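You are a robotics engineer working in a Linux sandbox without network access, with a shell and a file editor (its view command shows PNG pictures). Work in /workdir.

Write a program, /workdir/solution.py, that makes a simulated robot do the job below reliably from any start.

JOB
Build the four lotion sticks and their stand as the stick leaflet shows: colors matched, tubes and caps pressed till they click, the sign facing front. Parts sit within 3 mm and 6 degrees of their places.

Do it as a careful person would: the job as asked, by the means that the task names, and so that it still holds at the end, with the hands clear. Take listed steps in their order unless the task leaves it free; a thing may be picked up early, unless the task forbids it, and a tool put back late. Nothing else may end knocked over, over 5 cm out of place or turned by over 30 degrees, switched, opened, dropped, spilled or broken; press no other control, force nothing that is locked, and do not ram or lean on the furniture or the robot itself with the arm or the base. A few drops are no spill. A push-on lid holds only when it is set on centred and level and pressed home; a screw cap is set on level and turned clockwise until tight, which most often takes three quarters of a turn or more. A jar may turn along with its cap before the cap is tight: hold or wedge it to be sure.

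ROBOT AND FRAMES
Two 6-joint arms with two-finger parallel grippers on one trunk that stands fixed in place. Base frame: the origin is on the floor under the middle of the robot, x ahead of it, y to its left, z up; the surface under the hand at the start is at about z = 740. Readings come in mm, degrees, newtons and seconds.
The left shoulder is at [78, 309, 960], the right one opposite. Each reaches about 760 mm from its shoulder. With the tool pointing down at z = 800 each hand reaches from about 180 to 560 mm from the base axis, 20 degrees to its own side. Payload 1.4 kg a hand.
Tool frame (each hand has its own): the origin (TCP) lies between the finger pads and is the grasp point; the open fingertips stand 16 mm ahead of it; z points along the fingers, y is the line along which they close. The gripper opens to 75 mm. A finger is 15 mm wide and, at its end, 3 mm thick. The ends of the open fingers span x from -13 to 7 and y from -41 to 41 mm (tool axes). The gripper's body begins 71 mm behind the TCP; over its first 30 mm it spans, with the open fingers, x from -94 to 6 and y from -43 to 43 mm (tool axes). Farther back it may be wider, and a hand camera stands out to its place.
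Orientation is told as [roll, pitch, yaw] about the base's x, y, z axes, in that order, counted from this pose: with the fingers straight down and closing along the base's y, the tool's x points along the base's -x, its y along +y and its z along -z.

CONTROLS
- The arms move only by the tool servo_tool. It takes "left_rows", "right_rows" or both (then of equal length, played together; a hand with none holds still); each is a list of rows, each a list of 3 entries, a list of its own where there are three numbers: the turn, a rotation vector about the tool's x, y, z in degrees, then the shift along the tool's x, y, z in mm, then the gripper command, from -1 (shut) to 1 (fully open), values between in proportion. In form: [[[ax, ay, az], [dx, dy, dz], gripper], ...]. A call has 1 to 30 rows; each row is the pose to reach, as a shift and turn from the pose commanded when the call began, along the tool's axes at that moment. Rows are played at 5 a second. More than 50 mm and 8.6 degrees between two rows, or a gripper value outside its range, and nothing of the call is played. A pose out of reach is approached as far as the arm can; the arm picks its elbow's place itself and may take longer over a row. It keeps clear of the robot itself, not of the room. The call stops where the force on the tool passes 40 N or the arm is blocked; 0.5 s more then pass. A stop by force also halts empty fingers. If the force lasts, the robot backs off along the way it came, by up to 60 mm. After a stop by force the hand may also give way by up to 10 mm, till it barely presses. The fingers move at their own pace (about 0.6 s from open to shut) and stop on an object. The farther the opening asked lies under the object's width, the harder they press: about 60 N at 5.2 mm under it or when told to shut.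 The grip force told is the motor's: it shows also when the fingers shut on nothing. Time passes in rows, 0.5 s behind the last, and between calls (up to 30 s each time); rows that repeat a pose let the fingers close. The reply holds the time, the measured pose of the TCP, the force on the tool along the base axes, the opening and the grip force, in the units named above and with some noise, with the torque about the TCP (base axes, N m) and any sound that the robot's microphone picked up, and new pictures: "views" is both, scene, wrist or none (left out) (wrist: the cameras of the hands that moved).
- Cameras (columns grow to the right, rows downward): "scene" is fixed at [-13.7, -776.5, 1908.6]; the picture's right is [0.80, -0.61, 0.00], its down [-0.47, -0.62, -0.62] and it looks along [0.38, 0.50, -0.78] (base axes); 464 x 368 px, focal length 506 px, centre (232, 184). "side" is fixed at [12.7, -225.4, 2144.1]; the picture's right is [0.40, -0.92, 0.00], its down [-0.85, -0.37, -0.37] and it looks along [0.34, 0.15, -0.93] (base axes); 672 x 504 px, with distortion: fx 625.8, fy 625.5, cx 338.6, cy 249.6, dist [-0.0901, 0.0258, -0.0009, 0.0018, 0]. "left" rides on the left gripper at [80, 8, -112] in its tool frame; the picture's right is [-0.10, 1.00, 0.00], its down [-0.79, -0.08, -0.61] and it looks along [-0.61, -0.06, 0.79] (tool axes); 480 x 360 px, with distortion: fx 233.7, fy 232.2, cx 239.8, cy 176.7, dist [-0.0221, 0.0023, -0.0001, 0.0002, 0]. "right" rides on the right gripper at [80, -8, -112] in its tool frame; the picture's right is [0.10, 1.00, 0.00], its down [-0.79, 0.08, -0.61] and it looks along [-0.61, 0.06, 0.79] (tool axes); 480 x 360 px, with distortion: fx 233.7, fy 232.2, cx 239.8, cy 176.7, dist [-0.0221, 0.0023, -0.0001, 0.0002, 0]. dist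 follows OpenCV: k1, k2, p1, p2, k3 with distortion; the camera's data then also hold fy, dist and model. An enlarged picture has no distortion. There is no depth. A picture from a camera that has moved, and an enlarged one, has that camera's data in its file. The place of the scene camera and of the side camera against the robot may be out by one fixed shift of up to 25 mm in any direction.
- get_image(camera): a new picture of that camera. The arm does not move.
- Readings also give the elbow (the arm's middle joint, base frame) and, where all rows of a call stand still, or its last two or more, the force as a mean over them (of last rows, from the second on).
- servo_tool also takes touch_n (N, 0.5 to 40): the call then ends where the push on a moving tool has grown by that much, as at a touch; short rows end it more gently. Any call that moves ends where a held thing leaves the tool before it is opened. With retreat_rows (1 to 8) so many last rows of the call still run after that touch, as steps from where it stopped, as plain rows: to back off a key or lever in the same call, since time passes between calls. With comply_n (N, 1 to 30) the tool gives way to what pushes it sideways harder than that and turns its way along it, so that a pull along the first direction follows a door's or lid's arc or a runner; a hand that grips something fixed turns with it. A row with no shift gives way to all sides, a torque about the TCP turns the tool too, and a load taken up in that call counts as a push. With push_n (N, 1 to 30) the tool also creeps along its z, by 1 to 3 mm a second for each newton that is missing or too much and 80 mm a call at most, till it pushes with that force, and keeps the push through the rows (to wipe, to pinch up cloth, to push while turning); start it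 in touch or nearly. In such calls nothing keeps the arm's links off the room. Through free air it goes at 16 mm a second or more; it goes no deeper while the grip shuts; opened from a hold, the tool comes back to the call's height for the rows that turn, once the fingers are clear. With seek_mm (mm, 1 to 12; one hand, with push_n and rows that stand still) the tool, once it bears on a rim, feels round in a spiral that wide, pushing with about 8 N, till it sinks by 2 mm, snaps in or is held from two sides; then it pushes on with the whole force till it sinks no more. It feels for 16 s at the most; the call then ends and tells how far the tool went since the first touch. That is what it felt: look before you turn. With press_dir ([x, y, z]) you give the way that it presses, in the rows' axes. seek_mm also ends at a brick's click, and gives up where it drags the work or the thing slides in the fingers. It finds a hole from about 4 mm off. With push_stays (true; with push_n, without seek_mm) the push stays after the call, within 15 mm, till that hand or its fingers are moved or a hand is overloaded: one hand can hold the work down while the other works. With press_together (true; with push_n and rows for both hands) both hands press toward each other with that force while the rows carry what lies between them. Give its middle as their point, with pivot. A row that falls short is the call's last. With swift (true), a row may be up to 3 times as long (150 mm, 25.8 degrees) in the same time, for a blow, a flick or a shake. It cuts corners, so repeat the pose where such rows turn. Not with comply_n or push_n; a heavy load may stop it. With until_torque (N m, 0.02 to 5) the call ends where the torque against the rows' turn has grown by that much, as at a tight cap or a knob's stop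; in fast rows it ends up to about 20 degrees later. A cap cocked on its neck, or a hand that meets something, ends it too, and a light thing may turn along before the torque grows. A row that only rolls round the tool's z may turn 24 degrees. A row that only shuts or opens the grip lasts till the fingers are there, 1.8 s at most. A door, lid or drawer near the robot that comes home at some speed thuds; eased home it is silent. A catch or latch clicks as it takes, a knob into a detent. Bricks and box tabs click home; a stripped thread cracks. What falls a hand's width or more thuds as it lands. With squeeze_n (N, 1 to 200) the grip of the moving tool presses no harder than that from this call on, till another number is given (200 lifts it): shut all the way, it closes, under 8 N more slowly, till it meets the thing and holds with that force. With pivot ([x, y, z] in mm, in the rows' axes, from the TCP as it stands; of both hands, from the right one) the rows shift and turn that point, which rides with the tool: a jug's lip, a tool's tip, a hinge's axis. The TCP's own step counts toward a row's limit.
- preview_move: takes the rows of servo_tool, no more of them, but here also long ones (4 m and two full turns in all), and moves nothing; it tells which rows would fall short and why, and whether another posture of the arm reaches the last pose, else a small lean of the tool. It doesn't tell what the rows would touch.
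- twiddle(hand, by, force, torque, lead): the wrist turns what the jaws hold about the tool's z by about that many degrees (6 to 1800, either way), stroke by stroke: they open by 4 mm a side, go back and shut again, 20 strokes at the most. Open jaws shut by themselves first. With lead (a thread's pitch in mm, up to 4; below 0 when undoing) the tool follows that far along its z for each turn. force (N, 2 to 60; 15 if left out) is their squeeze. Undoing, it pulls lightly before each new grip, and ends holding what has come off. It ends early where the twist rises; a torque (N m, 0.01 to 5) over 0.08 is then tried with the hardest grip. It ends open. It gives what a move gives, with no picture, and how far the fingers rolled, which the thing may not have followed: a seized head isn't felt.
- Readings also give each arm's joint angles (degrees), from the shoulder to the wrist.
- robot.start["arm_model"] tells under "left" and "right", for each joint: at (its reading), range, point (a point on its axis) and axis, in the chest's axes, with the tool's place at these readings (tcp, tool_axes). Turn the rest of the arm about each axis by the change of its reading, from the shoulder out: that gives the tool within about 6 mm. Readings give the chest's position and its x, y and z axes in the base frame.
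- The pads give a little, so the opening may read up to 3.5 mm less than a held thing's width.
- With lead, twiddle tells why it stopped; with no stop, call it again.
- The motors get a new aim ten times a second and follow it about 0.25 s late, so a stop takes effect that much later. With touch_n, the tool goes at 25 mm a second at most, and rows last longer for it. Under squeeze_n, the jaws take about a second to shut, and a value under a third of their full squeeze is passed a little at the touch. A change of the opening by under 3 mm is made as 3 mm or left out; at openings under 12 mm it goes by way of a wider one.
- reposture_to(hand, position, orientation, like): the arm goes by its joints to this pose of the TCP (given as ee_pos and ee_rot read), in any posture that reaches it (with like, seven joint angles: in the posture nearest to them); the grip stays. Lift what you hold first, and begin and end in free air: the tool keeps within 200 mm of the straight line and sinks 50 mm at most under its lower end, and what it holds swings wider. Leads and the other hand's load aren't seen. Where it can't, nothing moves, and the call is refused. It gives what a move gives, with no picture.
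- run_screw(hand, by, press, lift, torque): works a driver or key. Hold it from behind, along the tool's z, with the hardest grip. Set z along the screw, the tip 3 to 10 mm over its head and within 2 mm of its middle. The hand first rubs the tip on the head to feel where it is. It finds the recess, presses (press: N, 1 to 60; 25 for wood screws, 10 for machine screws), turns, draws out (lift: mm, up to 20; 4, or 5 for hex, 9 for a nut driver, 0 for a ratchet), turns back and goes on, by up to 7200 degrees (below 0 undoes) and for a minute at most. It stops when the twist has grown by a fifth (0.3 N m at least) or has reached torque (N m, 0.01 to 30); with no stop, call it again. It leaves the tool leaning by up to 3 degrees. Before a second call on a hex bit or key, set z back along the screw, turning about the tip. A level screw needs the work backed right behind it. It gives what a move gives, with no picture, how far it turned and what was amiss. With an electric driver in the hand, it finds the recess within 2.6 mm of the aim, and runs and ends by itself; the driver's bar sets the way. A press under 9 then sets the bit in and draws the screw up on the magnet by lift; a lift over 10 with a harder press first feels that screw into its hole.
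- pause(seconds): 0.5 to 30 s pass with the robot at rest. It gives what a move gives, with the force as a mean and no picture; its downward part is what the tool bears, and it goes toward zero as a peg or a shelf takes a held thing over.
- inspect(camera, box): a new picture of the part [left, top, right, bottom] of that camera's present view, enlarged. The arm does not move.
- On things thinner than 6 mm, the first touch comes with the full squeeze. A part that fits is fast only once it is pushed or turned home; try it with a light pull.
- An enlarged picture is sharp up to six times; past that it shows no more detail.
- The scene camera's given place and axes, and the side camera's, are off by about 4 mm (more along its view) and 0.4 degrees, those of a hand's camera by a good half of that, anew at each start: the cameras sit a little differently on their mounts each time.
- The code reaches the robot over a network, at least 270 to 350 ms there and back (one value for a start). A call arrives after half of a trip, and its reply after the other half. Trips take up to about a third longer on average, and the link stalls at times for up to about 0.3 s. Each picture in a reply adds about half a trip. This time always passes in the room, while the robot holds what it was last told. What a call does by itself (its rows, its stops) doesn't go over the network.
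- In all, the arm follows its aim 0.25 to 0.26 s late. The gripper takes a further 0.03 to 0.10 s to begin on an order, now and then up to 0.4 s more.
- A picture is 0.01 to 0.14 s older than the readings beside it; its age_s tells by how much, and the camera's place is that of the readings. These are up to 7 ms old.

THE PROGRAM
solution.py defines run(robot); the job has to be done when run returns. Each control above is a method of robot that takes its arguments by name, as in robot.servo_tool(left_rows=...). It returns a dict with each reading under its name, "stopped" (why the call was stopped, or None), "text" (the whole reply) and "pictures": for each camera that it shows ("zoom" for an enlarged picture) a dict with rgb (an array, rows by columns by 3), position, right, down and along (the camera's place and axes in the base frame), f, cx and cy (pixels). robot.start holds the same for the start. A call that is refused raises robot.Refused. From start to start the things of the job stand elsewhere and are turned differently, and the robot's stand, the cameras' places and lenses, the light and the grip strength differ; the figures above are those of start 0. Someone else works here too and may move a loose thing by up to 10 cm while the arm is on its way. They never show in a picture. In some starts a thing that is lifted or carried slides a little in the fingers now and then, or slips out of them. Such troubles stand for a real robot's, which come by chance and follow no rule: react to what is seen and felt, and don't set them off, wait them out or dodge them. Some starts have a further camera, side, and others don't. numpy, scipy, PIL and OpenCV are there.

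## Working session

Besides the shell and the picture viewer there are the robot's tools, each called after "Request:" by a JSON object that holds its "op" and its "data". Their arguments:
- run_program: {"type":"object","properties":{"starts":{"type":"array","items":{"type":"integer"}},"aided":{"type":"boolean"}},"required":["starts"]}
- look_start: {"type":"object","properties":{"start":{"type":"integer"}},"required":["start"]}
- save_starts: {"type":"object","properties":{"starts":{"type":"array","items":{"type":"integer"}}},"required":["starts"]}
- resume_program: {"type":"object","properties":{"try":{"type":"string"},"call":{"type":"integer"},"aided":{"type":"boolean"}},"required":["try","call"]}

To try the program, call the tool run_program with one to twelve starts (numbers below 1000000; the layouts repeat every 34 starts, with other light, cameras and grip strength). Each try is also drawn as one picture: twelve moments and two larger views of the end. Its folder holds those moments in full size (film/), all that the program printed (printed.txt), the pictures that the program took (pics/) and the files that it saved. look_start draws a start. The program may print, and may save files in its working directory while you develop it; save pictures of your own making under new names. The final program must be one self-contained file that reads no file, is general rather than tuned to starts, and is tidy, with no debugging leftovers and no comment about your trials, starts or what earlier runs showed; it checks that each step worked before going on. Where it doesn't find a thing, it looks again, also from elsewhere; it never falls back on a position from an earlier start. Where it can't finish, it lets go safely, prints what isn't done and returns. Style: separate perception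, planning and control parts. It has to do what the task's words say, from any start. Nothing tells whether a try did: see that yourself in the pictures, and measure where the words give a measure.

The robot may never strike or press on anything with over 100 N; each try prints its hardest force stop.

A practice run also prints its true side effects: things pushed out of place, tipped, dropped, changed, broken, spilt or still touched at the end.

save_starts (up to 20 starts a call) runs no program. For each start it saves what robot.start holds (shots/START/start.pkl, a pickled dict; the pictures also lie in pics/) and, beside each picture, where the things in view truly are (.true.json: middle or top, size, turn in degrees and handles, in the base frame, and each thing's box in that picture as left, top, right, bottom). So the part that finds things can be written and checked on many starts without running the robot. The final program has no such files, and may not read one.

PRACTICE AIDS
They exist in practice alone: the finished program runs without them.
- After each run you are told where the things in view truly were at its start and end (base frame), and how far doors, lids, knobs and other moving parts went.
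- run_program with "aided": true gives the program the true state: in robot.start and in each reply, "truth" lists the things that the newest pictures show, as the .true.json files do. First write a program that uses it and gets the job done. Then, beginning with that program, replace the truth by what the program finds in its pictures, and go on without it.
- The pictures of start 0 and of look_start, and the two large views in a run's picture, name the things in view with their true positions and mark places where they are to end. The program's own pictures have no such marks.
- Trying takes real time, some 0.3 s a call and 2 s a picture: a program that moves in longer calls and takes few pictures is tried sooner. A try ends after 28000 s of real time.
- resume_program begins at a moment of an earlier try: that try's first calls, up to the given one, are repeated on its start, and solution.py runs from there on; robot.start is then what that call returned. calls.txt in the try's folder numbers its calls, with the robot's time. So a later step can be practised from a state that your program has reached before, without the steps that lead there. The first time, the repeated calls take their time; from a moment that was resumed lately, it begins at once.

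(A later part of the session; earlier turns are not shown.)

```bash
cd /workdir && cat src/35_world.py src/40_planning.py src/42_handling.py
```

```text
# ======================================================================================
# Perception 3: where the things are, and where the hands truly are
# ======================================================================================

# Spreads of a pose (x, y, z and the turns about them) for a thing that has just been ...
SPOTTED = (25, 25, 0.2, 0.2, 0.2, 8)
SHIFTED = (4, 4, 0.1, 0.1, 0.1, 2)
SLID_ALONG = (7, 7, 0.6, 0.2, 0.2, 5)
TOUCHED = (0.6, 0.6, 0.05, 0.05, 0.05, 0.3)
SEATED = (0.7, 0.7, 1.5, 1.2, 1.2, 2)
UPRIGHT = (0.3, 0.3, 0.2, 0.1, 0.1, 1)
ROCKED = (0.3, 0.3, 0.1, 0.7, 0.7, 0)
NUDGED = (1.5, 1.5, 3, 3, 3, 2)
GRIPPED = (2, 0.15, 2, 0.4, 3, 0.4)
CARRIED = (1, 0.03, 1, 0.1, 1.5, 0.1)
SLID = (4, 0.1, 6, 0.3, 10, 0.3)


class Belief:
    """The covariance of one Kalman filter over the errors of both arms and the places of all things."""

    def __init__(self):
        self.covariance = np.zeros((0, 0))

    def allot(self, spread):
        block = slice(len(self.covariance), len(self.covariance) + len(spread))
        self.covariance = block_diag(self.covariance, np.diag(np.square(spread)))
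        return block

    def forget(self, block, keep=0.0):
        self.covariance[block] *= keep
        self.covariance[:, block] *= keep

    def loosen(self, block, root):
        self.covariance[block, block] += root @ root.T

    def widen(self, block, slopes):
        """Slopes by a block of the state as slopes by the whole state."""
        whole = np.zeros((len(slopes), len(self.covariance)))
        whole[:, block] = slopes
        return whole

    def learn(self, slopes, before, values, after):
        """The step of the state once slopes @ state, of covariance `before`, is found to be `values`."""
        gain = np.linalg.solve(before, slopes @ self.covariance).T
        self.covariance += gain @ (after - before) @ gain.T
        self.covariance = (self.covariance + self.covariance.T) / 2
        return gain @ values


class Thing:
    """`place` is a thing's pose on its carrier, which is an arm, the stand, or None for the table."""

    def __init__(self, name, kind, shape, material, belief, colour=None):
        self.name, self.kind, self.shape, self.colour = name, kind, shape, colour
        self.material, self.belief = MATERIAL[material], belief
        self.block = belief.allot(SPOTTED)
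        self.carrier = self.place = self.last_seen = None
        self.built = False

    @property
    def known(self):
        return self.place is not None and (not isinstance(self.carrier, Thing) or self.carrier.known)

    @property
    def pose(self):
        return self.carrier.pose @ self.place if self.carrier else self.place

    @property
    def middle(self):
        return apply(self.pose, self.shape.middle)

    @property
    def skin(self):
        return apply(self.pose, self.shape.skin)

    def put(self, pose, spread, carrier=None):
        self.carrier, self.place = carrier, inverse(carrier.pose) @ pose if carrier else pose
        self.belief.forget(self.block)
        self.loosen(spread)

    def lose(self):
        self.last_seen = self.middle if self.known else self.last_seen
        self.carrier = self.place = None
        self.built = False

    def loosen(self, spread):
        """Allows for a further move; a held thing turns about the pads, any other about its foot."""
        arm = self.place[:3, 3] - PAD if isinstance(self.carrier, Arm) else np.zeros(3)
        self.belief.loosen(self.block, lever(arm) * spread)

    def slopes(self):
        """How the thing shifts and turns with the filter's state."""
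        if not self.carrier:
            return self.belief.widen(self.block, np.eye(6))
        frame = self.carrier.pose
        return (self.belief.widen(self.block, block_diag(frame[:3, :3], frame[:3, :3]))
                + lever(self.pose[:3, 3] - frame[:3, 3]) @ self.carrier.slopes())


class Arm:
    """An arm's readings, their errors, and from both the tool's true `pose`.

    The errors are those of the joints, of the arm's foot, a drift that changes as the arm moves,
    and the camera's seat.
    """

    BENT, FOOT, DRIFT, SEAT = slice(0, 6), slice(6, 9), slice(9, 15), slice(15, 21)
    SPREAD = np.repeat([1.5, 2.5, 12, 1.0, 0.25, 1.8, 0.2], 3)
    BACKLASH = np.repeat([0.3, 0.06], 3)

    def __init__(self, name, start, picture, belief):
        self.name, self.belief = name, belief
        self.side = 1 if name == "left" else -1
        chest = shift(start["chest position"])
        chest[:3, :3] = Rotation.from_matrix(np.array(start["chest axes"]).T).as_matrix()
        self.chain = Chain(start["arm_model"][name], chest)
        self.errors = np.zeros(len(self.SPREAD))
        self.block = belief.allot(self.SPREAD)
        self.angles = self.held = None
        self.gain = np.ones(3)
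        self.read(start)
        self.lens = View(picture)
        self.mount = inverse(self.reading) @ self.lens.pose

    def read(self, reply):
        self.reading = shift(reply[f"{self.name}_ee_pos"]) @ DOWN
        angles = Rotation.from_euler("xyz", reply[f"{self.name}_ee_rot"], degrees=True)
        self.reading[:3, :3] = angles.as_matrix() @ self.reading[:3, :3]
        self.opening = reply[f"{self.name}_gripper_width"]
        told = np.array(reply[f"{self.name}_joint angles"], float)[JOINTS]
        exact = self.chain.refine(self.reading, told)
        before, self.angles = self.angles, told if exact is None else exact
        if before is not None:
            keep = np.exp(-length(self.angles - before) / 60)
            self.errors[self.DRIFT] *= keep
            drift = slice(self.block.start + self.DRIFT.start, self.block.start + self.DRIFT.stop)
            self.belief.forget(drift, keep)
            self.belief.loosen(drift, np.diag(self.SPREAD[self.DRIFT] * np.sqrt(1 - keep ** 2) + self.BACKLASH))
        self.pose = self.pose_at(self.angles)

    def correct(self, step):
        self.errors += step
        self.pose = self.pose_at(self.angles)

    def pose_at(self, angles):
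        bent = self.chain.forward(angles + self.errors[self.BENT])[0]
        return nudge(shift(self.errors[self.FOOT]) @ bent, self.errors[self.DRIFT])

    def angles_for(self, pose, near=None):
        goal = shift(-self.errors[self.FOOT]) @ nudge(pose, -self.errors[self.DRIFT])
        if near is None:
            return self.chain.solve(goal, self.errors[self.BENT])
        return self.chain.refine(goal, near, self.errors[self.BENT])

    @property
    def camera(self):
        return self.pose @ nudge(self.mount, self.errors[self.SEAT])

    def slopes(self):
        """How the tool shifts and turns with the filter's state."""
        joints = self.chain.jacobian(self.angles + self.errors[self.BENT], self.pose[:3, 3] - self.errors[self.FOOT])
        return self.belief.widen(self.block, np.hstack([joints, np.eye(6)[:, :3], np.eye(6), np.zeros((6, 6))]))

    def camera_slopes(self):
        seat = np.hstack([np.zeros((6, self.SEAT.start)), block_diag(self.pose[:3, :3], self.pose[:3, :3])])
        return lever(self.camera[:3, 3] - self.pose[:3, 3]) @ self.slopes() + self.belief.widen(self.block, seat)

    @property
    def hand(self):
        return hand_shape(round(self.opening)), self.pose


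class World:
    def __init__(self, start, pictures):
        self.belief = Belief()
        self.arms = [Arm(name, start, pictures[name], self.belief) for name in ("left", "right")]
        self.things = []
        self.stand = self.add("stand", "stand", stand_shape(), "wood")
        self.trays = [self.add(f"{arm.name} tray", "tray", tray_shape(), "tray") for arm in self.arms]
        self.parts = {kind: [self.add(f"{colour} {kind}", kind, make(colour), shade + colour, colour)
                             for colour in COLOURS]
                      for kind, make, shade in (("dial", dial_shape, ""), ("tube", tube_shape, ""),
                                                ("refill", refill_shape, "pale "), ("cap", cap_shape, ""))}
        self.parts["post"] = [self.add(f"{order} post", "post", post_shape(), "wood") for order in ("first", "second")]
        self.parts["sign"] = [self.add("sign", "sign", sign_shape(), "wood")]

    def add(self, name, kind, shape, material, colour=None):
        self.things.append(Thing(name, kind, shape, material, self.belief, colour))
        return self.things[-1]

    def known(self):
        return [thing for thing in self.things if thing.known]

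    def other(self, arm):
        return self.arms[arm is self.arms[0]]

    def floor(self, point):
        """The height of the tray or table under a point."""
        for tray in self.trays:
            if not tray.known or tray.shape.gap(apply(inverse(tray.pose), [(*point[:2], TABLE_Z + 2)]))[0] < 0:
                return TRAY_Z
        return TABLE_Z

    def in_the_way(self, camera, but=()):
        """Everything that can hide things from a camera, in that camera's axes."""
        bodies = [arm.hand for arm in self.arms]
        bodies += [(thing.shape, thing.pose) for thing in self.known() if thing not in but and thing.kind != "tray"]
        return [(shape, inverse(camera) @ pose) for shape, pose in bodies]

    def neighbours(self, arm, view, target, most=7):
        """The stand and the parts nearest to a thing, as far as a picture shows them."""
        back = inverse(arm.camera)
        things = [thing for thing in self.known() if thing is not target and thing.kind != "tray"
                  and not (thing.built and thing.kind == "refill") and 30 < apply(back, thing.middle)[2] < 500
                  and view.shows(view.pixels(apply(back, thing.skin))).mean() > (0.05 if thing is self.stand else 0.3)]
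        return sorted(things, key=lambda thing: (thing is not self.stand, length(thing.middle - target.middle)))[:most]

    def match(self, arm, view, things):
        """Fits the things and the camera to a picture, led by the first thing; learns nothing yet."""
        camera, poses = arm.camera, [thing.pose for thing in things]
        slopes = np.vstack([arm.camera_slopes()] + [thing.slopes() for thing in things])
        noise = [model_noise(thing.shape, thing.middle - camera[:3, 3]) for thing in things]
        before = slopes @ self.belief.covariance @ slopes.T + block_diag(CAMERA_NOISE, *noise)

        def layers_of(values):
            back = inverse(nudge(camera, values[:6]))
            return [Layer(view, thing.shape, back @ nudge(pose, step), back[:3, 2])
                    for thing, pose, step in zip(things, poses, values[6:].reshape(-1, 6))]

        return Match(things, slopes, before, align_shapes(layers_of, before, self.in_the_way(camera, things)))

    def accept(self, match):
        step = self.belief.learn(match.slopes, match.before, match.fit.values, match.fit.covariance)
        for arm in self.arms:
            arm.correct(step[arm.block])
        for thing in self.known():
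            thing.place = nudge(thing.place, step[thing.block])

    def measure(self, arm, view, target):
        """Refines a thing, its neighbours and the arm's errors from a picture.

        Returns the things that were seen, or none if that thing isn't at or near its place.
        """
        covariance, place, held = self.belief.covariance.copy(), target.place, target.carrier in self.arms
        for attempt, swung in enumerate((0, 0, 10, -10, 20, -20) if held else (0, 0)):
            if attempt == 1:
                target.loosen(SLID if held else NUDGED if target.carrier else SHIFTED)
            target.place = nudge(place, np.r_[0, 0, 0, Y * swung], PAD)
            match = self.match(arm, view, [target] + self.neighbours(arm, view, target))
            if match.fit.seen[0] < HIDDEN:
                break
            good = [target] + [thing for thing, support in zip(match.things[1:], match.fit.support[1:]) if support > FITS]
            if len(good) < len(match.things):
                match = self.match(arm, view, good)
            if match.fit.support[0] > FITS:
                self.accept(match)
                return good
        self.belief.covariance, target.place = covariance, place
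        return []


Match = namedtuple("Match", "things slopes before fit")
FITS, HIDDEN = 0.5, 0.05
CAMERA_NOISE = np.diag(np.repeat([0.1, 0.04], 3) ** 2)


def model_noise(shape, sight):
    """The covariance of what a fit gets wrong because the model isn't quite the thing."""
    return block_diag(0.1 ** 2 * np.eye(3) + 0.003 ** 2 * np.outer(sight, sight),
                      np.degrees(0.15 / shape.radius) ** 2 * np.eye(3))


def align_shapes(layers_of, covariance, hidden_by):
    """Like fit_shapes, but first slides the picture of the first shape as far as it may be off."""
    def pixel(values):
        layer = layers_of(values)[0]
        return layer.view.pixels(apply(layer.pose, layer.shape.middle))

    start = np.zeros(len(covariance))
    centre = pixel(start)
    slopes = np.zeros((2, len(start)))
    slopes[:, :12] = np.stack([(pixel(0.01 * step) - centre) / 0.01 for step in np.eye(len(start))[:12]], 1)
    spread = slopes @ covariance @ slopes.T + np.eye(2)
    span = min(3 * np.sqrt(np.linalg.eigvalsh(spread)[-1]), 90)
    while span > 5:
        first, *others = layers_of(start)
        offset, _ = slide(*first, hidden_by + [(other.shape, other.pose) for other in others], span)
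        start = start + covariance @ slopes.T @ np.linalg.solve(spread, offset)
        span /= 6
    return fit_shapes(layers_of, covariance, hidden_by, 10, start)


# ======================================================================================
# Planning 1: ways through free air
# ======================================================================================


class Failed(Exception):
    """A step didn't work."""


class NoWay(Failed):
    """A hand can't get to a pose."""


def gap_between(first, second):
    """About the distance between two bodies, each a (shape, pose)."""
    relative = inverse(first[1]) @ second[1]
    apart = length(apply(relative, second[0].middle) - first[0].middle) - first[0].radius - second[0].radius
    if apart > 30:
        return apart
    gaps = [30.0]
    for shape, points in ((first[0], apply(relative, second[0].skin)),
                          (second[0], apply(inverse(relative), first[0].skin))):
        near = points[np.linalg.norm(points - shape.middle, axis=1) < shape.radius + 30]
        gaps += [shape.gap(near).min()] if len(near) else []
    return min(gaps)


# The table, the robot's base, and the leaflets at the back.
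ROOM = (Shape().block((-200, -900, 0), (900, 900, TABLE_Z)),
        Shape().block((-200, -460, 700), (130, 460, 830)),
        Shape().solid([(x, y, z) for x, z in ((700, TABLE_Z), (790, 1100), (900, TABLE_Z)) for y in (-900, 900)]))


def clearance(world, arm, tool, opening, ignore=(), loaded=False):
    """The least gap that a hand, if `loaded` with what it holds, would leave to anything."""
    own = [(hand_shape(round(opening)), tool), (CAMERA_ARM, tool)]
< truncated lines 332-396 >
...end]))
    detours = np.random.default_rng(0).normal(size=(100, 6)) * np.linspace(0, 1, 100)[:, None] * (20, 30, 35, 25, 15, 15)
    for detour, (up, down) in itertools.product(detours, ramps):
        middle = np.clip((up[-1] + down[0]) / 2 + detour, *(arm.chain.limits + (1, -1)).T)
        across = swing(up[-1], middle) + swing(middle, down[0])
        if all(map(free, across[2::4] + across)):
            yield up[1:] + across + down[1:]


def parking_pose(arm):
    return tool_pose((290, 350 * arm.side, 1000), 0, 5)


def is_parked(arm):
    return length(difference(parking_pose(arm), arm.pose)) < 40


def reaches(arm, *poses, slack=4.0):
    angles = None
    for pose in poses:
        angles = arm.angles_for(pose, angles)
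        if angles is None or arm.chain.slack(angles) < slack:
            return False
    return True


def awkwardness(arm, tools):
    """How far tool poses are from the one that presses best: tilted 15 degrees away from the arm's foot."""
    outward = unit((tools[..., :3, 3] - arm.chain.foot) * (1, 1, 0))
    easy = outward * np.sin(np.radians(15)) - Z * np.cos(np.radians(15))
    tilt = np.arccos(np.clip((tools[..., :3, 2] * easy).sum(-1), -1, 1))
    roll = np.arccos(np.clip((tools[..., :3, 1] * cross(Z, outward)).sum(-1), -1, 1))
    return np.degrees(tilt + 0.15 * roll) + 0.05 * np.linalg.norm(tools[..., :3, 3] - arm.chain.foot, axis=-1)


def vantages(world, arm, points, but=(), across=None):
    """Poses, best first, from which a hand's camera sees points past its own fingers.

    The things `but` may hide the points; a line of sight at right angles to `across` is preferred.
    """
    middle, sight = points.mean(0), unit(np.array([-0.27, 0.0, 1.0]))
    heading = bearing(middle - arm.chain.foot)
    tools = np.array([tool_pose(middle, heading + by, tilt) @ shift(-sight * distance - arm.mount[:3, 3])
                      for by in range(-75, 76, 15) for tilt in (10, 25, 38, 50) for distance in (250, 300, 350)])
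    eyes = (tools @ arm.mount)[:, :3, 3]
    costs = 0.3 * awkwardness(arm, tools) + 0.15 * np.linalg.norm(eyes - middle, axis=1)
    if across is not None:
        costs += 40 * (unit((middle - eyes)[:, :2]) @ unit(across[:2])) ** 2
    bodies = [(thing.shape, thing.pose) for thing in world.known() if thing not in but and thing.kind != "tray"]
    bodies += [world.other(arm).hand, (CAMERA_ARM, world.other(arm).pose)]
    points, backs = points[::1 + len(points) // 40], [(shape, inverse(pose)) for shape, pose in bodies]
    for k, eye in enumerate(eyes):
        hidden = [shape.hides(apply(back, points), apply(back, eye), 1.0)
                  for shape, back in backs + [(hand_shape(round(WIDEST)), inverse(tools[k]))]]
        hidden += [~arm.lens.shows(arm.lens.pixels(apply(inverse(tools[k] @ arm.mount), points)), 20)]
        costs[k] += 100 * np.any(hidden, axis=0).mean()
    return (tool for tool in tools[np.argsort(costs)]
            if reaches(arm, tool) and elbow_room(world, arm, arm.angles_for(tool)) > 40
            and clearance(world, arm, tool, WIDEST) > 22)


# ======================================================================================
# Planning 2: how to take a part, and where it goes
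# ======================================================================================

WIDEST = 75.0
BACK_OFF = 45.0
LIFT = 40.0

# Where the pads take a part, how wide it is there and how hard they squeeze; how far above its seat it
# must come in, meets the seat's mouth and is let go; and whether it clicks home.
Handling = namedtuple("Handling", "height width squeeze clear mouth short snaps")
HANDLING = {
    "dial": Handling(37, 5.4, 20, WELL_DEPTH, WELL_DEPTH, 0, False),
    "tube": Handling(30, 30.4, 40, 39, 7, 0, True),
    "refill": Handling(49, 23, 15, 45, 45, 12, False),
    "cap": Handling(20, 32, 40, 23, 10, 0, True),
    "post": Handling(122, 16, 40, SOCKET_DEPTH, SOCKET_DEPTH, 0, False),
    "sign": Handling(52, 4, 40, 75, 50, 0, False),
}
SEAT_HEIGHTS = {"dial": 0.0, "tube": 18.0, "refill": 25.0, "cap": 60.0}

Transfer = namedtuple("Transfer", "arm pick hold end")


def stick_seat(part):
    """Where a part of a stick belongs, in the stand's axes."""
    return shift(*WELLS[part.colour], STAND_TOP - WELL_DEPTH + SEAT_HEIGHTS[part.kind])


def post_seat(socket):
    """The post's slot faces the other socket."""
    return standing(*socket, STAND_TOP - SOCKET_DEPTH, 0 if socket[0] < 0 else 180)


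SIGN_SEAT = shift(0, SOCKETS[0][1], STAND_TOP - SOCKET_DEPTH + SLOT_FLOOR)


def turned(seat, step, cost=0.0):
    """A seat in all its turns about the vertical as (cost, pose); `cost` is per degree."""
    return [(cost * abs(yaw), seat @ turn(Z * yaw)) for yaw in range(step - 180, 181, step)]


def seats_for(world, part):
    """(cost, pose in the stand's axes) of the seats that will do for a part.

    A tube's label should face the front; a post that no hand can turn far enough may go in crosswise first.
    """
    if part.kind == "sign":
        return [(0, SIGN_SEAT)]
    if part.kind == "post":
        return turned(post_seat(SOCKETS[world.parts["post"].index(part)]), 90, 1.0)
    return turned(stick_seat(part), 15, 5.0 * (part.kind == "tube"))


def home(world, part):
    """A part's place in the finished build, in the stand's axes."""
    return min(seats_for(world, part), key=lambda option: option[0])[1]


def bases_of(world, part):
    """The parts that a part goes onto or into."""
    kind = {"tube": "dial", "refill": "tube", "cap": "tube", "sign": "post"}.get(part.kind)
    return [base for base in world.parts.get(kind, []) if base.colour == part.colour]


def true_seat(world, part, seat):
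    """A seat in the base frame, moved sideways to where the mouth of the part below it is seen."""
    bases = bases_of(world, part)
    mouths = sorted((apply(base.place, Z * (seat[2, 3] + HANDLING[part.kind].mouth - base.place[2, 3]))
                     for base in bases), key=lambda mouth: mouth[0])
    if bases:
        yaw = bearing(mouths[1] - mouths[0]) if part.kind == "sign" else yaw_of(seat)
        seat = standing(*np.mean(mouths, axis=0)[:2], seat[2, 3], yaw)
    return world.stand.pose @ seat


def offset(part, pose):
    """How far a part's foot is beside, and how far above, where a pose would have it."""
    ends = np.outer((-1, 1), X) * {"sign": 95, "post": 8}.get(part.kind, 0)
    misses = apply(part.pose, ends) - apply(pose, ends)
    return np.linalg.norm(misses[:, :2], axis=1).max(), misses[:, 2].max()


def sits_right(part, pose):
    """Whether a part is down in a seat at this pose."""
    miss = apply(inverse(pose), part.middle) - part.shape.middle
    return length(miss[:2]) < 3 and -8 < miss[2] < 3 and lean(part.pose) < 5


def free_spots(world):
    """(cost, pose) of places on the bare table for a part, best where both hands reach."""
    taken = cKDTree(np.vstack([thing.skin[:, :2] for thing in world.known() if thing.carrier not in world.arms]))
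    spots = [np.array([x, y]) for x in range(230, 600, 60) for y in range(-435, 436, 60)]
    return [(0.1 * length(spot - (470, -15)), pose) for spot in spots if taken.query(spot)[0] > 50
            for _, pose in turned(standing(*spot, TABLE_Z), 30)]


def holds(part):
    """The ways to hold a part, as poses of the tool in its axes."""
    step = {"post": 90, "sign": 180}.get(part.kind, 15)
    tilts = (14,) if part.kind == "sign" else (8, 15, 22, 30, 38, 45)
    return np.array([turn(Z * heading) @ tool_pose(Z * HANDLING[part.kind].height, 0, tilt) @ shift(-PAD)
                     for heading in range(0, 360, step) for tilt in tilts])


def picks(part, hold):
    """(cost, pose) of a part as the fingers may take it: the thin sign squares up once it is lifted."""
    if part.kind != "sign":
        return [(0, np.eye(4))]
    return [(1.5 * max(abs(over), 6) + 3 * abs(yaw), nudge(np.eye(4), np.r_[0, 0, 0, over, 0, yaw], apply(hold, PAD)))
            for over in range(-40, 41, 2) for yaw in range(-15, 16, 5)]


def drawn_in(arm, sign, hold, leeway):
    """How far to draw the sign, tray and all, and the tool's pose there.

    Slanted fingers would jam it in its racks, and far out the arm can't hold them upright.
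    """
    inward = sign.pose[:3, 1] * np.sign(sign.pose[:3, 1] @ (arm.chain.foot - sign.middle))
    options = [(cost + 0.15 * way, way, shift(way * inward) @ sign.pose @ pick @ hold)
               for way in np.linspace(0, leeway, 9) for cost, pick in picks(sign, hold)]
    for _, way, tool in sorted(options, key=lambda option: option[0]):
        if reaches(arm, tool, shift(Z * LIFT) @ tool, slack=-1):
            return way, tool
    raise NoWay("the sign is out of reach")


def can_take(world, arm, part, tool):
    return (reaches(arm, tool, tool @ shift(0, 0, -BACK_OFF), shift(Z * LIFT) @ tool)
            and all(clearance(world, arm, tool @ shift(0, 0, -back), HANDLING[part.kind].width + 22,
                              [part, *world.arms]) > 2 for back in (0, 20)))


def can_set(world, arm, part, tool):
    handling = HANDLING[part.kind]
    return (reaches(arm, tool, tool @ shift(0, 0, -BACK_OFF), shift(Z * (handling.clear + 18)) @ tool)
            and clearance(world, arm, shift(Z * handling.short) @ tool, handling.width + 10, [part, *world.arms]) > 0)


def plan_transfer(world, part, goals):
    """The easiest way to bring a part to one of the goals, given as (cost, pose), or None."""
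    options, ends = [], np.array([end for _, end in goals])
    for arm in world.arms:
        if arm.held is part:
            starts = [(0, None, inverse(part.place))]
        elif part.carrier in world.arms:
            continue
        else:
            starts = [(cost + awkwardness(arm, part.pose @ pick @ hold), pick, hold)
                      for hold in holds(part) for cost, pick in picks(part, hold)]
        for first, pick, hold in starts:
            options += [(first + cost + last, Transfer(arm, pick, hold, end))
                        for (cost, end), last in zip(goals, awkwardness(arm, ends @ hold))]
    verdicts = {}

    def passes(test, arm, tool):
        key = (test, arm, tuple(np.round(tool, 2).ravel()))
        if key not in verdicts:
            verdicts[key] = test(world, arm, part, tool)
        return verdicts[key]

    for _, plan in sorted(options, key=lambda option: option[0]):
        if ((plan.pick is None or passes(can_take, plan.arm, part.pose @ plan.pick @ plan.hold))
                and passes(can_set, plan.arm, plan.end @ plan.hold)):
            return plan
    return None


# ======================================================================================
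# Planning 3: sliding the stand to where both hands reach it
# ======================================================================================

WORK_PLACE = standing(295, -15, TABLE_Z, -90)
PINCH_OPENING = 52.0


def at_work_place(stand):
    miss = difference(WORK_PLACE, stand.pose)
    return length(miss[:2]) < 18 and abs(miss[5]) < 7


def stand_path(world):
    """Poses along which the stand slides to the work place, as far from other things as it can."""
    stand, step = world.stand, np.array([15.0, 15.0, 10.0])
    corner = np.array([*WORK_PLACE[:2, 3], yaw_of(WORK_PLACE)]) - step * (5, 20, 0)
    size = np.array([32, 38, 36])
    cells = np.indices(size).reshape(3, -1).T
    others = [thing.skin[:, :2] for thing in world.known() if stand not in (thing, thing.carrier)]
    others = cKDTree(np.vstack(others + [[(x, y) for x in (140, 710) for y in range(-600, 600, 5)]]))
    rim = np.unique(stand.shape.skin[:, :2].round(-1), axis=0)
    plane = np.stack(np.meshgrid(np.arange(0, 900, 4), np.arange(-600, 500, 4), indexing="ij"), -1)
    room = others.query(plane)[0]
    gaps = np.zeros(size)
    for k in range(size[2]):
        points = (corner + step * cells[k::size[2]])[:, None, :2] + rim @ turn(Z * (corner[2] + k * step[2]))[:2, :2].T
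        index = np.round((points - plane[0, 0]) / 4).astype(int)
        gaps[:, :, k] = room[index[..., 0], index[..., 1]].min(1).reshape(size[:2])
    price = 1 + (25 / (gaps.ravel() + 2)) ** 4
    links = []
    for move in itertools.product((-1, 0, 1), repeat=3):
        to = cells + move
        inside = np.flatnonzero(((to >= 0) & (to < size))[:, :2].all(1))
        to = np.ravel_multi_index(to[inside].T, size, mode="wrap")
        links.append((length(move) * (price[inside] + price[to]), inside, to))
    weights, rows, columns = map(np.concatenate, zip(*links))

    def cell(pose):
        index = np.round((np.array([*pose[:2, 3], yaw_of(pose)]) - corner) / step).astype(int)
        return np.ravel_multi_index(index, size, mode=("clip", "clip", "wrap"))

    onward = dijkstra(coo_matrix((weights, (rows, columns))), indices=cell(WORK_PLACE), return_predecessors=True)[1]
    nodes = [cell(stand.pose)]
    while onward[nodes[-1]] >= 0:
        nodes.append(onward[nodes[-1]])
    path = np.vstack([[*stand.pose[:2, 3], yaw_of(stand.pose)], corner + step * cells[nodes[1:] or nodes]])
    path[:, 2] = np.unwrap(path[:, 2], period=360)
    path[1:-1] = (path[:-2] + path[1:-1] + path[2:]) / 3
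    return [standing(x, y, stand.pose[2, 3], yaw) for x, y, yaw in path]


def stand_pinches():
    """Poses of the tool, in the stand's axes, that pinch the wood beside the wells with the fingertips."""
    wells = np.array(list(WELLS.values()))
    sites = [(spot, (90, -90)) for spot in (wells[1:] + wells[:-1]) / 2]
    sites += [((x, -41.4), (0, 180)) for x, _ in wells]
    return [tool_pose((*spot, STAND_TOP - WELL_DEPTH + 1.5 + 0.07 * tilt), heading, tilt) @ shift(0, 0, -16)
            for spot, headings in sites for heading in headings for tilt in (0, 12, 24)]


def plan_drag(world):
    """The hand and pinch that take the stand farthest on its way, and the stand's poses that far."""
    stand, path, options = world.stand, stand_path(world), []
    for arm, pinch in itertools.product(world.arms, stand_pinches()):
        if reaches(arm, path[0] @ pinch, path[0] @ pinch @ shift(0, 0, -BACK_OFF)):
            angles, count = None, 0
            for pose in path:
                angles = arm.angles_for(pose @ pinch, angles)
                if angles is None or arm.chain.slack(angles) < 4:
                    break
                count += 1
            strain = awkwardness(arm, np.array(path[:count]) @ pinch).mean() + 0.1 * length(pinch[:2, 3])
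            options.append((strain / 10 - count - 5 * (count == len(path)), count, arm, pinch))
    riders = [thing for thing in world.known() if stand in (thing, thing.carrier)] + world.arms
    for _, count, arm, pinch in sorted(options, key=lambda option: option[0]):
        if (count > 1 and clearance(world, arm, path[0] @ pinch, PINCH_OPENING, [stand, *world.arms]) > 3
                and all(clearance(world, arm, pose @ pinch, PINCH_OPENING, riders) > 8 for pose in path[:count:2])):
            return arm, pinch, path[1:count]
    raise Failed("no hand can move the stand")
```

```bash
cd /workdir && sed -n 25,110p src/40_planning.py
```

```text
        near = points[np.linalg.norm(points - shape.middle, axis=1) < shape.radius + 30]
        gaps += [shape.gap(near).min()] if len(near) else []
    return min(gaps)


# The table, the robot's base, and the leaflets at the back.
ROOM = (Shape().block((-200, -900, 0), (900, 900, TABLE_Z)),
        Shape().block((-200, -460, 700), (130, 460, 830)),
        Shape().solid([(x, y, z) for x, z in ((700, TABLE_Z), (790, 1100), (900, TABLE_Z)) for y in (-900, 900)]))


def clearance(world, arm, tool, opening, ignore=(), loaded=False):
    """The least gap that a hand, if `loaded` with what it holds, would leave to anything."""
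    own = [(hand_shape(round(opening)), tool), (CAMERA_ARM, tool)]
    points = apply(tool, np.vstack([shape.skin for shape, _ in own]))
    own += [(arm.held.shape, tool @ arm.held.place)] if loaded and arm.held else []
    others = [(thing.shape, thing.pose) for thing in world.known() if thing not in ignore and thing is not arm.held]
    if world.other(arm) not in ignore:
        others += [world.other(arm).hand, (CAMERA_ARM, world.other(arm).pose)]
    return min([gap_between(a, b) for a in own for b in others] + [shape.gap(points).min() for shape in ROOM])


def elbow_room(world, arm, angles):
    """About the gap that an arm would leave to the other arm, and its hand to its own shoulder."""
    other, own = world.other(arm), arm.chain.bones(angles)
    return min(cdist(np.vstack(own), np.vstack(other.chain.bones(other.angles))).min() - 120,
               cdist(own[0], own[2]).min() - 72)


def straight(arm, goal, angles):
    """Joint angles along a straight line of the tool, or None where it leaves the arm's reach."""
    start = arm.pose_at(angles)
    step = difference(goal, start)
    count = int(max(length(step[:3]) / 20, length(step[3:]) / 6)) + 1
    path = []
    for k in range(1, count + 1):
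        angles = arm.angles_for(nudge(start, step * k / count), angles)
        if angles is None:
            return None
        path.append(angles)
    return path


def swing(start, end):
    return list(np.linspace(start, end, int(abs(end - start).max() / 4) + 2)[1:])


def raised(arm, angles, height):
    """Joint angles that lift the tool to a height, drawing it in where the arm can't reach otherwise."""
    tool = arm.pose_at(angles)
    if tool[2, 3] >= height:
        return []
    inward = unit((arm.chain.foot - tool[:3, 3]) * (1, 1, 0))
    for back in (0, 20, 40, 70, 110):
        path = straight(arm, shift(Z * (height - tool[2, 3]) + back * inward) @ tool, angles)
        if path and arm.chain.slack(path[-1]) > 1:
            return path
    return None


def routes(world, arm, goal, opening):
    """Paths of joint angles that take the hand to a pose through free air: up, across as low as may be, and down."""
    end = arm.angles_for(goal)
    if end is None:
        return
    ends = [(tool[:3, 3], clearance(world, arm, tool, opening, loaded=True)) for tool in (arm.pose, goal)]
    room = min([20] + [elbow_room(world, arm, angles) - 2 for angles in (arm.angles, end)])

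    def free(angles):
        tool = arm.pose_at(angles)
        wanted = min([18] + [gap - 2 + 0.15 * length((tool[:3, 3] - place)[:2]) for place, gap in ends])
        return (lean(tool) > 80 and elbow_room(world, arm, angles) > room
                and clearance(world, arm, tool, opening, loaded=True) > wanted)

    ramps = []
    for height in (0, 850, 880, 920, 960, 1000, 1040, 1080):
        up, down = raised(arm, arm.angles, height), raised(arm, end, height)
        if up is not None and down is not None and (up or down or not height) and all(map(free, up + down)):
            ramps.append(([arm.angles] + up, down[::-1] + [end]))
    detours = np.random.default_rng(0).normal(size=(100, 6)) * np.linspace(0, 1, 100)[:, None] * (20, 30, 35, 25, 15, 15)
    for detour, (up, down) in itertools.product(detours, ramps):
        middle = np.clip((up[-1] + down[0]) / 2 + detour, *(arm.chain.limits + (1, -1)).T)
        across = swing(up[-1], middle) + swing(middle, down[0])
        if all(map(free, across[2::4] + across)):
            yield up[1:] + across + down[1:]
```

```bash
cd /workdir && cat src/50_control.py src/55_looking.py
```

```text
# ======================================================================================
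# Control 1: moving the arms
# ======================================================================================

ROW_MM, ROW_DEGREES = 42.0, 7.5
SWERVE = np.array([0.45, 0, 0, 0, 0.6, 0.8])


def downward(arm, force):
    """The options of a move that presses straight down."""
    return {"push_n": force, "press_dir": (-arm.pose[2, :3]).tolist()}


class Driver:
    """Moves the arms and takes pictures."""

    def __init__(self, robot):
        self.robot = robot
        pictures = {name: robot.get_image(camera=name)["pictures"][name] for name in ("left", "right")}
        self.world = World(robot.start, pictures)
        self.asked = {arm.name: WIDEST for arm in self.world.arms}
        self.sounds = []

    def call(self, name, **arguments):
        reply = getattr(self.robot, name)(**arguments)
        for arm in self.world.arms:
            if f"{arm.name}_ee_pos" in reply:
                arm.read(reply)
        self.sounds += [line for line in reply["text"].splitlines() if line.startswith("heard")]
        for arm in self.world.arms:
            part = arm.held
            if part and (arm.opening < HANDLING[part.kind].width / 2
                         or f"{arm.name} hand): the held thing left" in (reply.get("stopped") or "")):
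                part.lose()
                arm.held = None
                raise Failed(f"the {part.name} isn't in the fingers")
        return reply

    def heard_click(self):
        return any(word in sound for sound in self.sounds for word in ("snap", "click"))

    def rows(self, arm, readings):
        """Poses, as the arm would read them, as the argument of a move."""
        back, grip = inverse(arm.reading), 2 * self.asked[arm.name] / WIDEST - 1
        return {f"{arm.name}_rows": [[turn_of(back @ pose).tolist(), (back @ pose)[:3, 3].tolist(), grip]
                                     for pose in readings]}

    def play(self, arm, readings, **options):
        return self.call("servo_tool", **self.rows(arm, readings), **options)

    def allows(self, arm, path):
        """Whether the robot finds a path of joint angles clear of itself."""
        readings = [arm.chain.forward(angles)[0] for angles in path[::-(1 + len(path) // 30)][::-1]]
        return "would meet" not in self.robot.preview_move(**self.rows(arm, readings))["text"]

    def follow(self, arm, path, pace=ROW_MM, rest=0, **options):
        """Moves through joint angles at `pace` mm a row; False if the move was stopped."""
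        knots = np.array([arm.angles] + list(path))
        poses = [arm.chain.forward(angles)[0] for angles in knots]
        steps = [difference(b, a) for a, b in zip(poses, poses[1:])]
        cost = np.cumsum([0] + [max(length(s[:3]) / pace, length(s[3:]) / ROW_DEGREES, 1e-6) for s in steps])
        marks = np.linspace(0, cost[-1], int(cost[-1]) + 2)[1:]
        rows = [arm.chain.forward(angles)[0] for angles in np.transpose([np.interp(marks, cost, k) for k in knots.T])]
        rows += rows[-1:] * rest
        while rows:
            first, rows = rows[:29], rows[29:]
            if self.play(arm, first, **options)["stopped"]:
                return False
        return True

    def travel(self, arm, goal, opening=None):
        """Goes to a pose through free air."""
        if opening is not None:
            self.asked[arm.name] = opening
        paths = itertools.islice(routes(self.world, arm, goal, max(arm.opening, self.asked[arm.name])), 12)
        path = next((path for path in paths if self.allows(arm, path)), None)
        if path is None:
            raise NoWay(f"the {arm.name} hand has no free way to {np.round(goal[:3, 3])}")
        arrived = self.follow(arm, path, 32 if arm.held else ROW_MM, rest=1)
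        if not arrived or length(difference(goal, arm.pose)) > 25:
            raise NoWay(f"the {arm.name} hand was stopped on its way")

    def park(self, arm, first=True):
        """Takes a hand out of the way; the other one goes before it if it is shut in."""
        try:
            if not is_parked(arm):
                self.travel(arm, parking_pose(arm))
        except NoWay:
            if not first:
                raise
            self.park(self.world.other(arm), False)
            self.park(arm, False)

    def line(self, arm, *goals, pace=15.0, **options):
        """Goes straight through poses; False if the move was stopped."""
        path = [arm.angles]
        for goal in goals:
            leg = straight(arm, goal, path[-1])
            if leg is None:
                raise NoWay(f"the {arm.name} hand can't reach {np.round(goal[:3, 3])}")
            path += leg
        return self.follow(arm, path[1:], pace, **options)

    def settle(self, arm, goal, within, at=PAD):
        """Corrects what friction and sag have left of the way to a pose, as it shows at a point of the tool."""
        for _ in range(4):
            miss = apply(goal, at) - apply(arm.pose, at)
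            if length(miss[:2]) < within and abs(miss[2]) < 1.2 and length(difference(goal, arm.pose)[3:]) < 1.0:
                break
            self.line(arm, goal)

    def land(self, arm, goal, height=8.0):
        """Comes down on a pose slowly, each joint always from the same side, so that friction acts alike."""
        end = arm.angles_for(goal, arm.angles)
        top = arm.angles_for(shift(Z * height) @ goal, arm.angles)
        if end is None or top is None:
            raise NoWay(f"the {arm.name} hand can't reach {np.round(goal[:3, 3])}")
        rows = [arm.chain.forward(end + (top - end) * down + SWERVE * aside)[0]
                for down, aside in zip((1, 1, 0.83, 0.66, 0.5, 0.33, 0.16, 0), (0.5, 1, 0.75, 0.5, 0.25, 0, 0, 0))]
        return not self.play(arm, rows)["stopped"]

    def grip(self, arm, opening, **options):
        self.asked[arm.name] = opening
        self.play(arm, [arm.reading] * 2, **options)

    def push(self, arm, force, rows, aside=(0, 0), **options):
        """Creeps down till the tool pushes with a force."""
        self.play(arm, [shift(*aside, 0) @ arm.reading] * rows, **downward(arm, force), **options)

    def relax(self, arm):
        """Takes the strain out of the soft arm, so that it won't spring when it lets go."""
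        self.push(arm, 1, 5, comply_n=1)

    def picture(self, arm, points=None, margin=8.0):
        """A picture of a hand's camera, enlarged so that it just holds the points."""
        if points is None:
            return View(self.call("get_image", camera=arm.name)["pictures"][arm.name], arm.gain)
        seen = apply(inverse(arm.camera), points)
        pixels, size = arm.lens.pixels(seen), arm.lens.size
        extra = margin * arm.lens.focal[0] / max(seen[:, 2].min(), 50)
        low, high = np.clip(pixels.min(0) - extra, 0, size), np.clip(pixels.max(0) + extra, 0, size)
        half = size / 2 * np.clip(((high - low) / size).max(), 1 / 6, 1)
        middle = np.clip((low + high) / 2, half, size - half)
        box = [int(round(value)) for value in (*(middle - half), *(middle + half))]
        return View(self.call("inspect", camera=arm.name, box=box)["pictures"]["zoom"], arm.gain)


# ======================================================================================
# Control 2: looking for things
# ======================================================================================


def on_table(point, margin):
    return 150 - margin < point[0] < 700 + margin and -680 - margin < point[1] < 560 + margin


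def white_balance(arm, view):
    """The gains that give the mat in front of the robot its usual colour."""
    spots = [(x, y, TABLE_Z) for x in range(190, 380, 8) for y in range(-500, 460, 8)]
    spots = apply(inverse(arm.camera), spots)
    eye = arm.mount[:3, 3]
    free = view.shows(view.pixels(spots)) & ~arm.hand[0].hides(apply(arm.mount, spots), eye, 3)
    return np.divide(MATERIALS["mat"][0], np.median(view.sample(view.pixels(spots[free])[None])[0], axis=0) + 1)


def upright_rests(thing):
    yaws = {"stand": range(0, 360, 6), "tray": range(-120, -59, 4), "sign": range(0, 360, 6), "post": range(0, 90, 15)}
    return [standing(0, 0, TABLE_Z if thing.kind in ("stand", "tray") else TRAY_Z, yaw)
            for yaw in yaws.get(thing.kind, [0])]


class Scout:
    """Finds and measures things with the hands' cameras."""

    def __init__(self, driver):
        self.driver, self.world = driver, driver.world

    def look(self, arm, things, points=None, margin=10.0):
        """Measures things anew in one enlarged picture of them, or of the points; returns what was seen."""
        view = self.driver.picture(arm, np.vstack([t.skin for t in things]) if points is None else points, margin)
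        seen = []
        for thing in things:
            if thing not in seen:
                seen += self.world.measure(arm, view, thing)
        return seen

    def go_to_see(self, arm, points, but=(), across=None):
        """Takes a hand to where its camera sees the points; False if there is no such place."""
        for tool in itertools.islice(vantages(self.world, arm, points, but, across), 8):
            try:
                self.driver.travel(arm, tool, WIDEST)
                return True
            except NoWay:
                continue
        return False

    def free_arms(self, point):
        return sorted((arm for arm in self.world.arms if not arm.held), key=lambda arm: length(arm.chain.foot - point))

    def confirm(self, thing, eyes=(), test=lambda: True):
        """Whether a thing is about where it is thought to be and passes a test.

        The hands `eyes` look from where they are; if that leaves a doubt, the free ones look from elsewhere.
        """
        if thing in [seen for arm in eyes for seen in self.look(arm, [thing], margin=20)] and test():
            return True
        for arm in self.free_arms(thing.middle):
            self.driver.park(self.world.other(arm))
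            if self.go_to_see(arm, thing.skin, [thing]) and thing in self.look(arm, [thing], margin=20) and test():
                return True
        return False

    def guesses(self, arm, view, thing, allowed=on_table):
        others = [other for other in self.world.known() if other is not thing and other.kind != "tray"]
        found = search(view, arm.camera, thing.shape, thing.material, upright_rests(thing), allowed,
                       self.world.in_the_way(arm.camera, [thing]),
                       [other.skin for other in others if other.material == thing.material])
        if thing.kind not in ("stand", "tray"):
            found = [(score, shift(Z * (self.world.floor(pose[:3, 3]) - TRAY_Z)) @ pose) for score, pose in found]
        return [(score, pose) for score, pose in found if thing.kind == "tray"
                or all(gap_between((thing.shape, pose), (other.shape, other.pose)) > -4 for other in others)]

    def best_match(self, arm, view, thing, poses, spread):
        """Puts a thing at the pose that fits a picture best, and returns that match."""
        matches = []
        for pose in poses:
            thing.put(pose, spread)
            matches.append((pose, self.world.match(arm, view, [thing])))
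        thing.place, match = max(matches, key=lambda pair: pair[1].fit.support[0] * min(pair[1].fit.seen[0], 0.6))
        return match

    def find(self, arm, view, thing, allowed=on_table):
        """Looks for a thing in a picture and checks the best guesses in enlarged ones."""
        world, tried = self.world, []
        for score, pose in self.guesses(arm, view, thing, allowed):
            near = apply(pose, thing.shape.middle)
            if score < 0.2 or len(tried) == 3:
                break
            if any(length(near - other) < 20 for other in tried):
                continue
            tried.append(near)
            close = self.driver.picture(arm, apply(pose, thing.shape.skin), 20)
            guesses = self.guesses(arm, close, thing, lambda point, margin: length((point - near)[:2]) < 30 + margin)
            match = self.best_match(arm, close, thing, [pose] + [guess for _, guess in guesses[:4]], SPOTTED)
            if match.fit.support[0] > 0.6 and match.fit.seen[0] > 0.6:
                if thing.kind == "tray":
                    pose = nudge(thing.pose, match.fit.values[6:])
                    pose = arm.camera @ inverse(nudge(arm.camera, match.fit.values[:6])) @ pose
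                    thing.place = standing(*pose[:2, 3], TABLE_Z, yaw_of(pose))
                else:
                    world.accept(match)
                if thing.kind != "post" or self.find_slot(arm, thing):
                    return True
            thing.place = None
        return False

    def find_slot(self, arm, post):
        """Turns a post's model so that its slot is where a picture of its top shows it; False if none does."""
        view = self.driver.picture(arm, post.skin[post.shape.skin[:, 2] > 100], 6)
        if post not in self.world.measure(arm, view, post):
            return False
        places = [place for _, place in turned(post.place, 90)]
        shades = [slot_shade(view, inverse(arm.camera) @ pose) for _, pose in turned(post.pose, 90)]
        darkest, second = sorted(shades)[:2]
        if darkest < 0.7 * second:
            post.place = places[np.argmin(shades)]
        return darkest < 0.7 * second

    def survey(self):
        """Looks for whatever isn't known from a few high places."""
        world, driver = self.world, self.driver
        for arm, tray in zip(world.arms, world.trays):
            kinds = ("dial", "tube", "post") if arm.side > 0 else ("cap", "refill", "sign")
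            wanted = [world.stand, tray] + [part for kind in kinds for part in world.parts[kind]]
            middle = 320 * arm.side - 50
            for place, heading, tilt in (((370, 90 * arm.side - 50, 1020), -15 * arm.side, 14),
                                         ((350, middle, 1030), 0, 10), ((420, middle, 1060), 0, 30),
                                         ((420, middle + 70, 1060), 0, 30), ((420, middle - 70, 1060), 0, 30)):
                driver.travel(arm, tool_pose(place, heading, tilt))
                view = driver.picture(arm)
                if world.stand.known:
                    world.measure(arm, view, world.stand)
                for thing in wanted:
                    if not thing.known and (thing is world.stand or place[1] * arm.side > 150):
                        self.find(arm, view, thing, lambda p, m: on_table(p, m) and (
                            thing.kind != "tray" or p[1] * arm.side > 0))
                if all(thing.known for thing in wanted):
                    break
            driver.park(arm)
        for tube in world.parts["tube"]:
            if tube.known and world.trays[0].known:
                tube.place = standing(*tube.place[:3, 3], yaw_of(world.trays[0].pose))

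    def balance_colours(self):
        for arm in self.world.arms:
            self.driver.travel(arm, tool_pose((300, 300 * arm.side, 1000), 0), WIDEST)
            arm.gain = white_balance(arm, self.driver.picture(arm))

    def locate(self, thing):
        """Finds a thing that isn't known: first from here, then round where it was last seen, then all over."""
        world, driver = self.world, self.driver
        if thing.known:
            return
        hints = [] if thing.last_seen is None else [thing.last_seen]
        if any(self.seek(arm, thing) for spot in hints for arm in self.free_arms(spot)[:1]):
            return
        for spot in hints * 2 + [(x, y) for x in (520, 300) for y in (-50, 250, -350)]:
            area = np.array([(spot[0] + x, spot[1] + y, TABLE_Z + 20)
                             for x, y in itertools.product(range(-100, 101, 50), repeat=2)])
            for arm in self.free_arms(area[12]):
                if length((arm.chain.foot - area[12])[:2]) < 720:
                    driver.park(world.other(arm))
                    if self.go_to_see(arm, area, across=area[12] - arm.camera[:3, 3]) and self.seek(arm, thing):
                        return
        raise Failed(f"the {thing.name} is nowhere to be seen")

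    def seek(self, arm, thing):
        view = self.driver.picture(arm)
        if self.world.stand.known:
            self.world.measure(arm, view, self.world.stand)
        return self.find(arm, view, thing)
```

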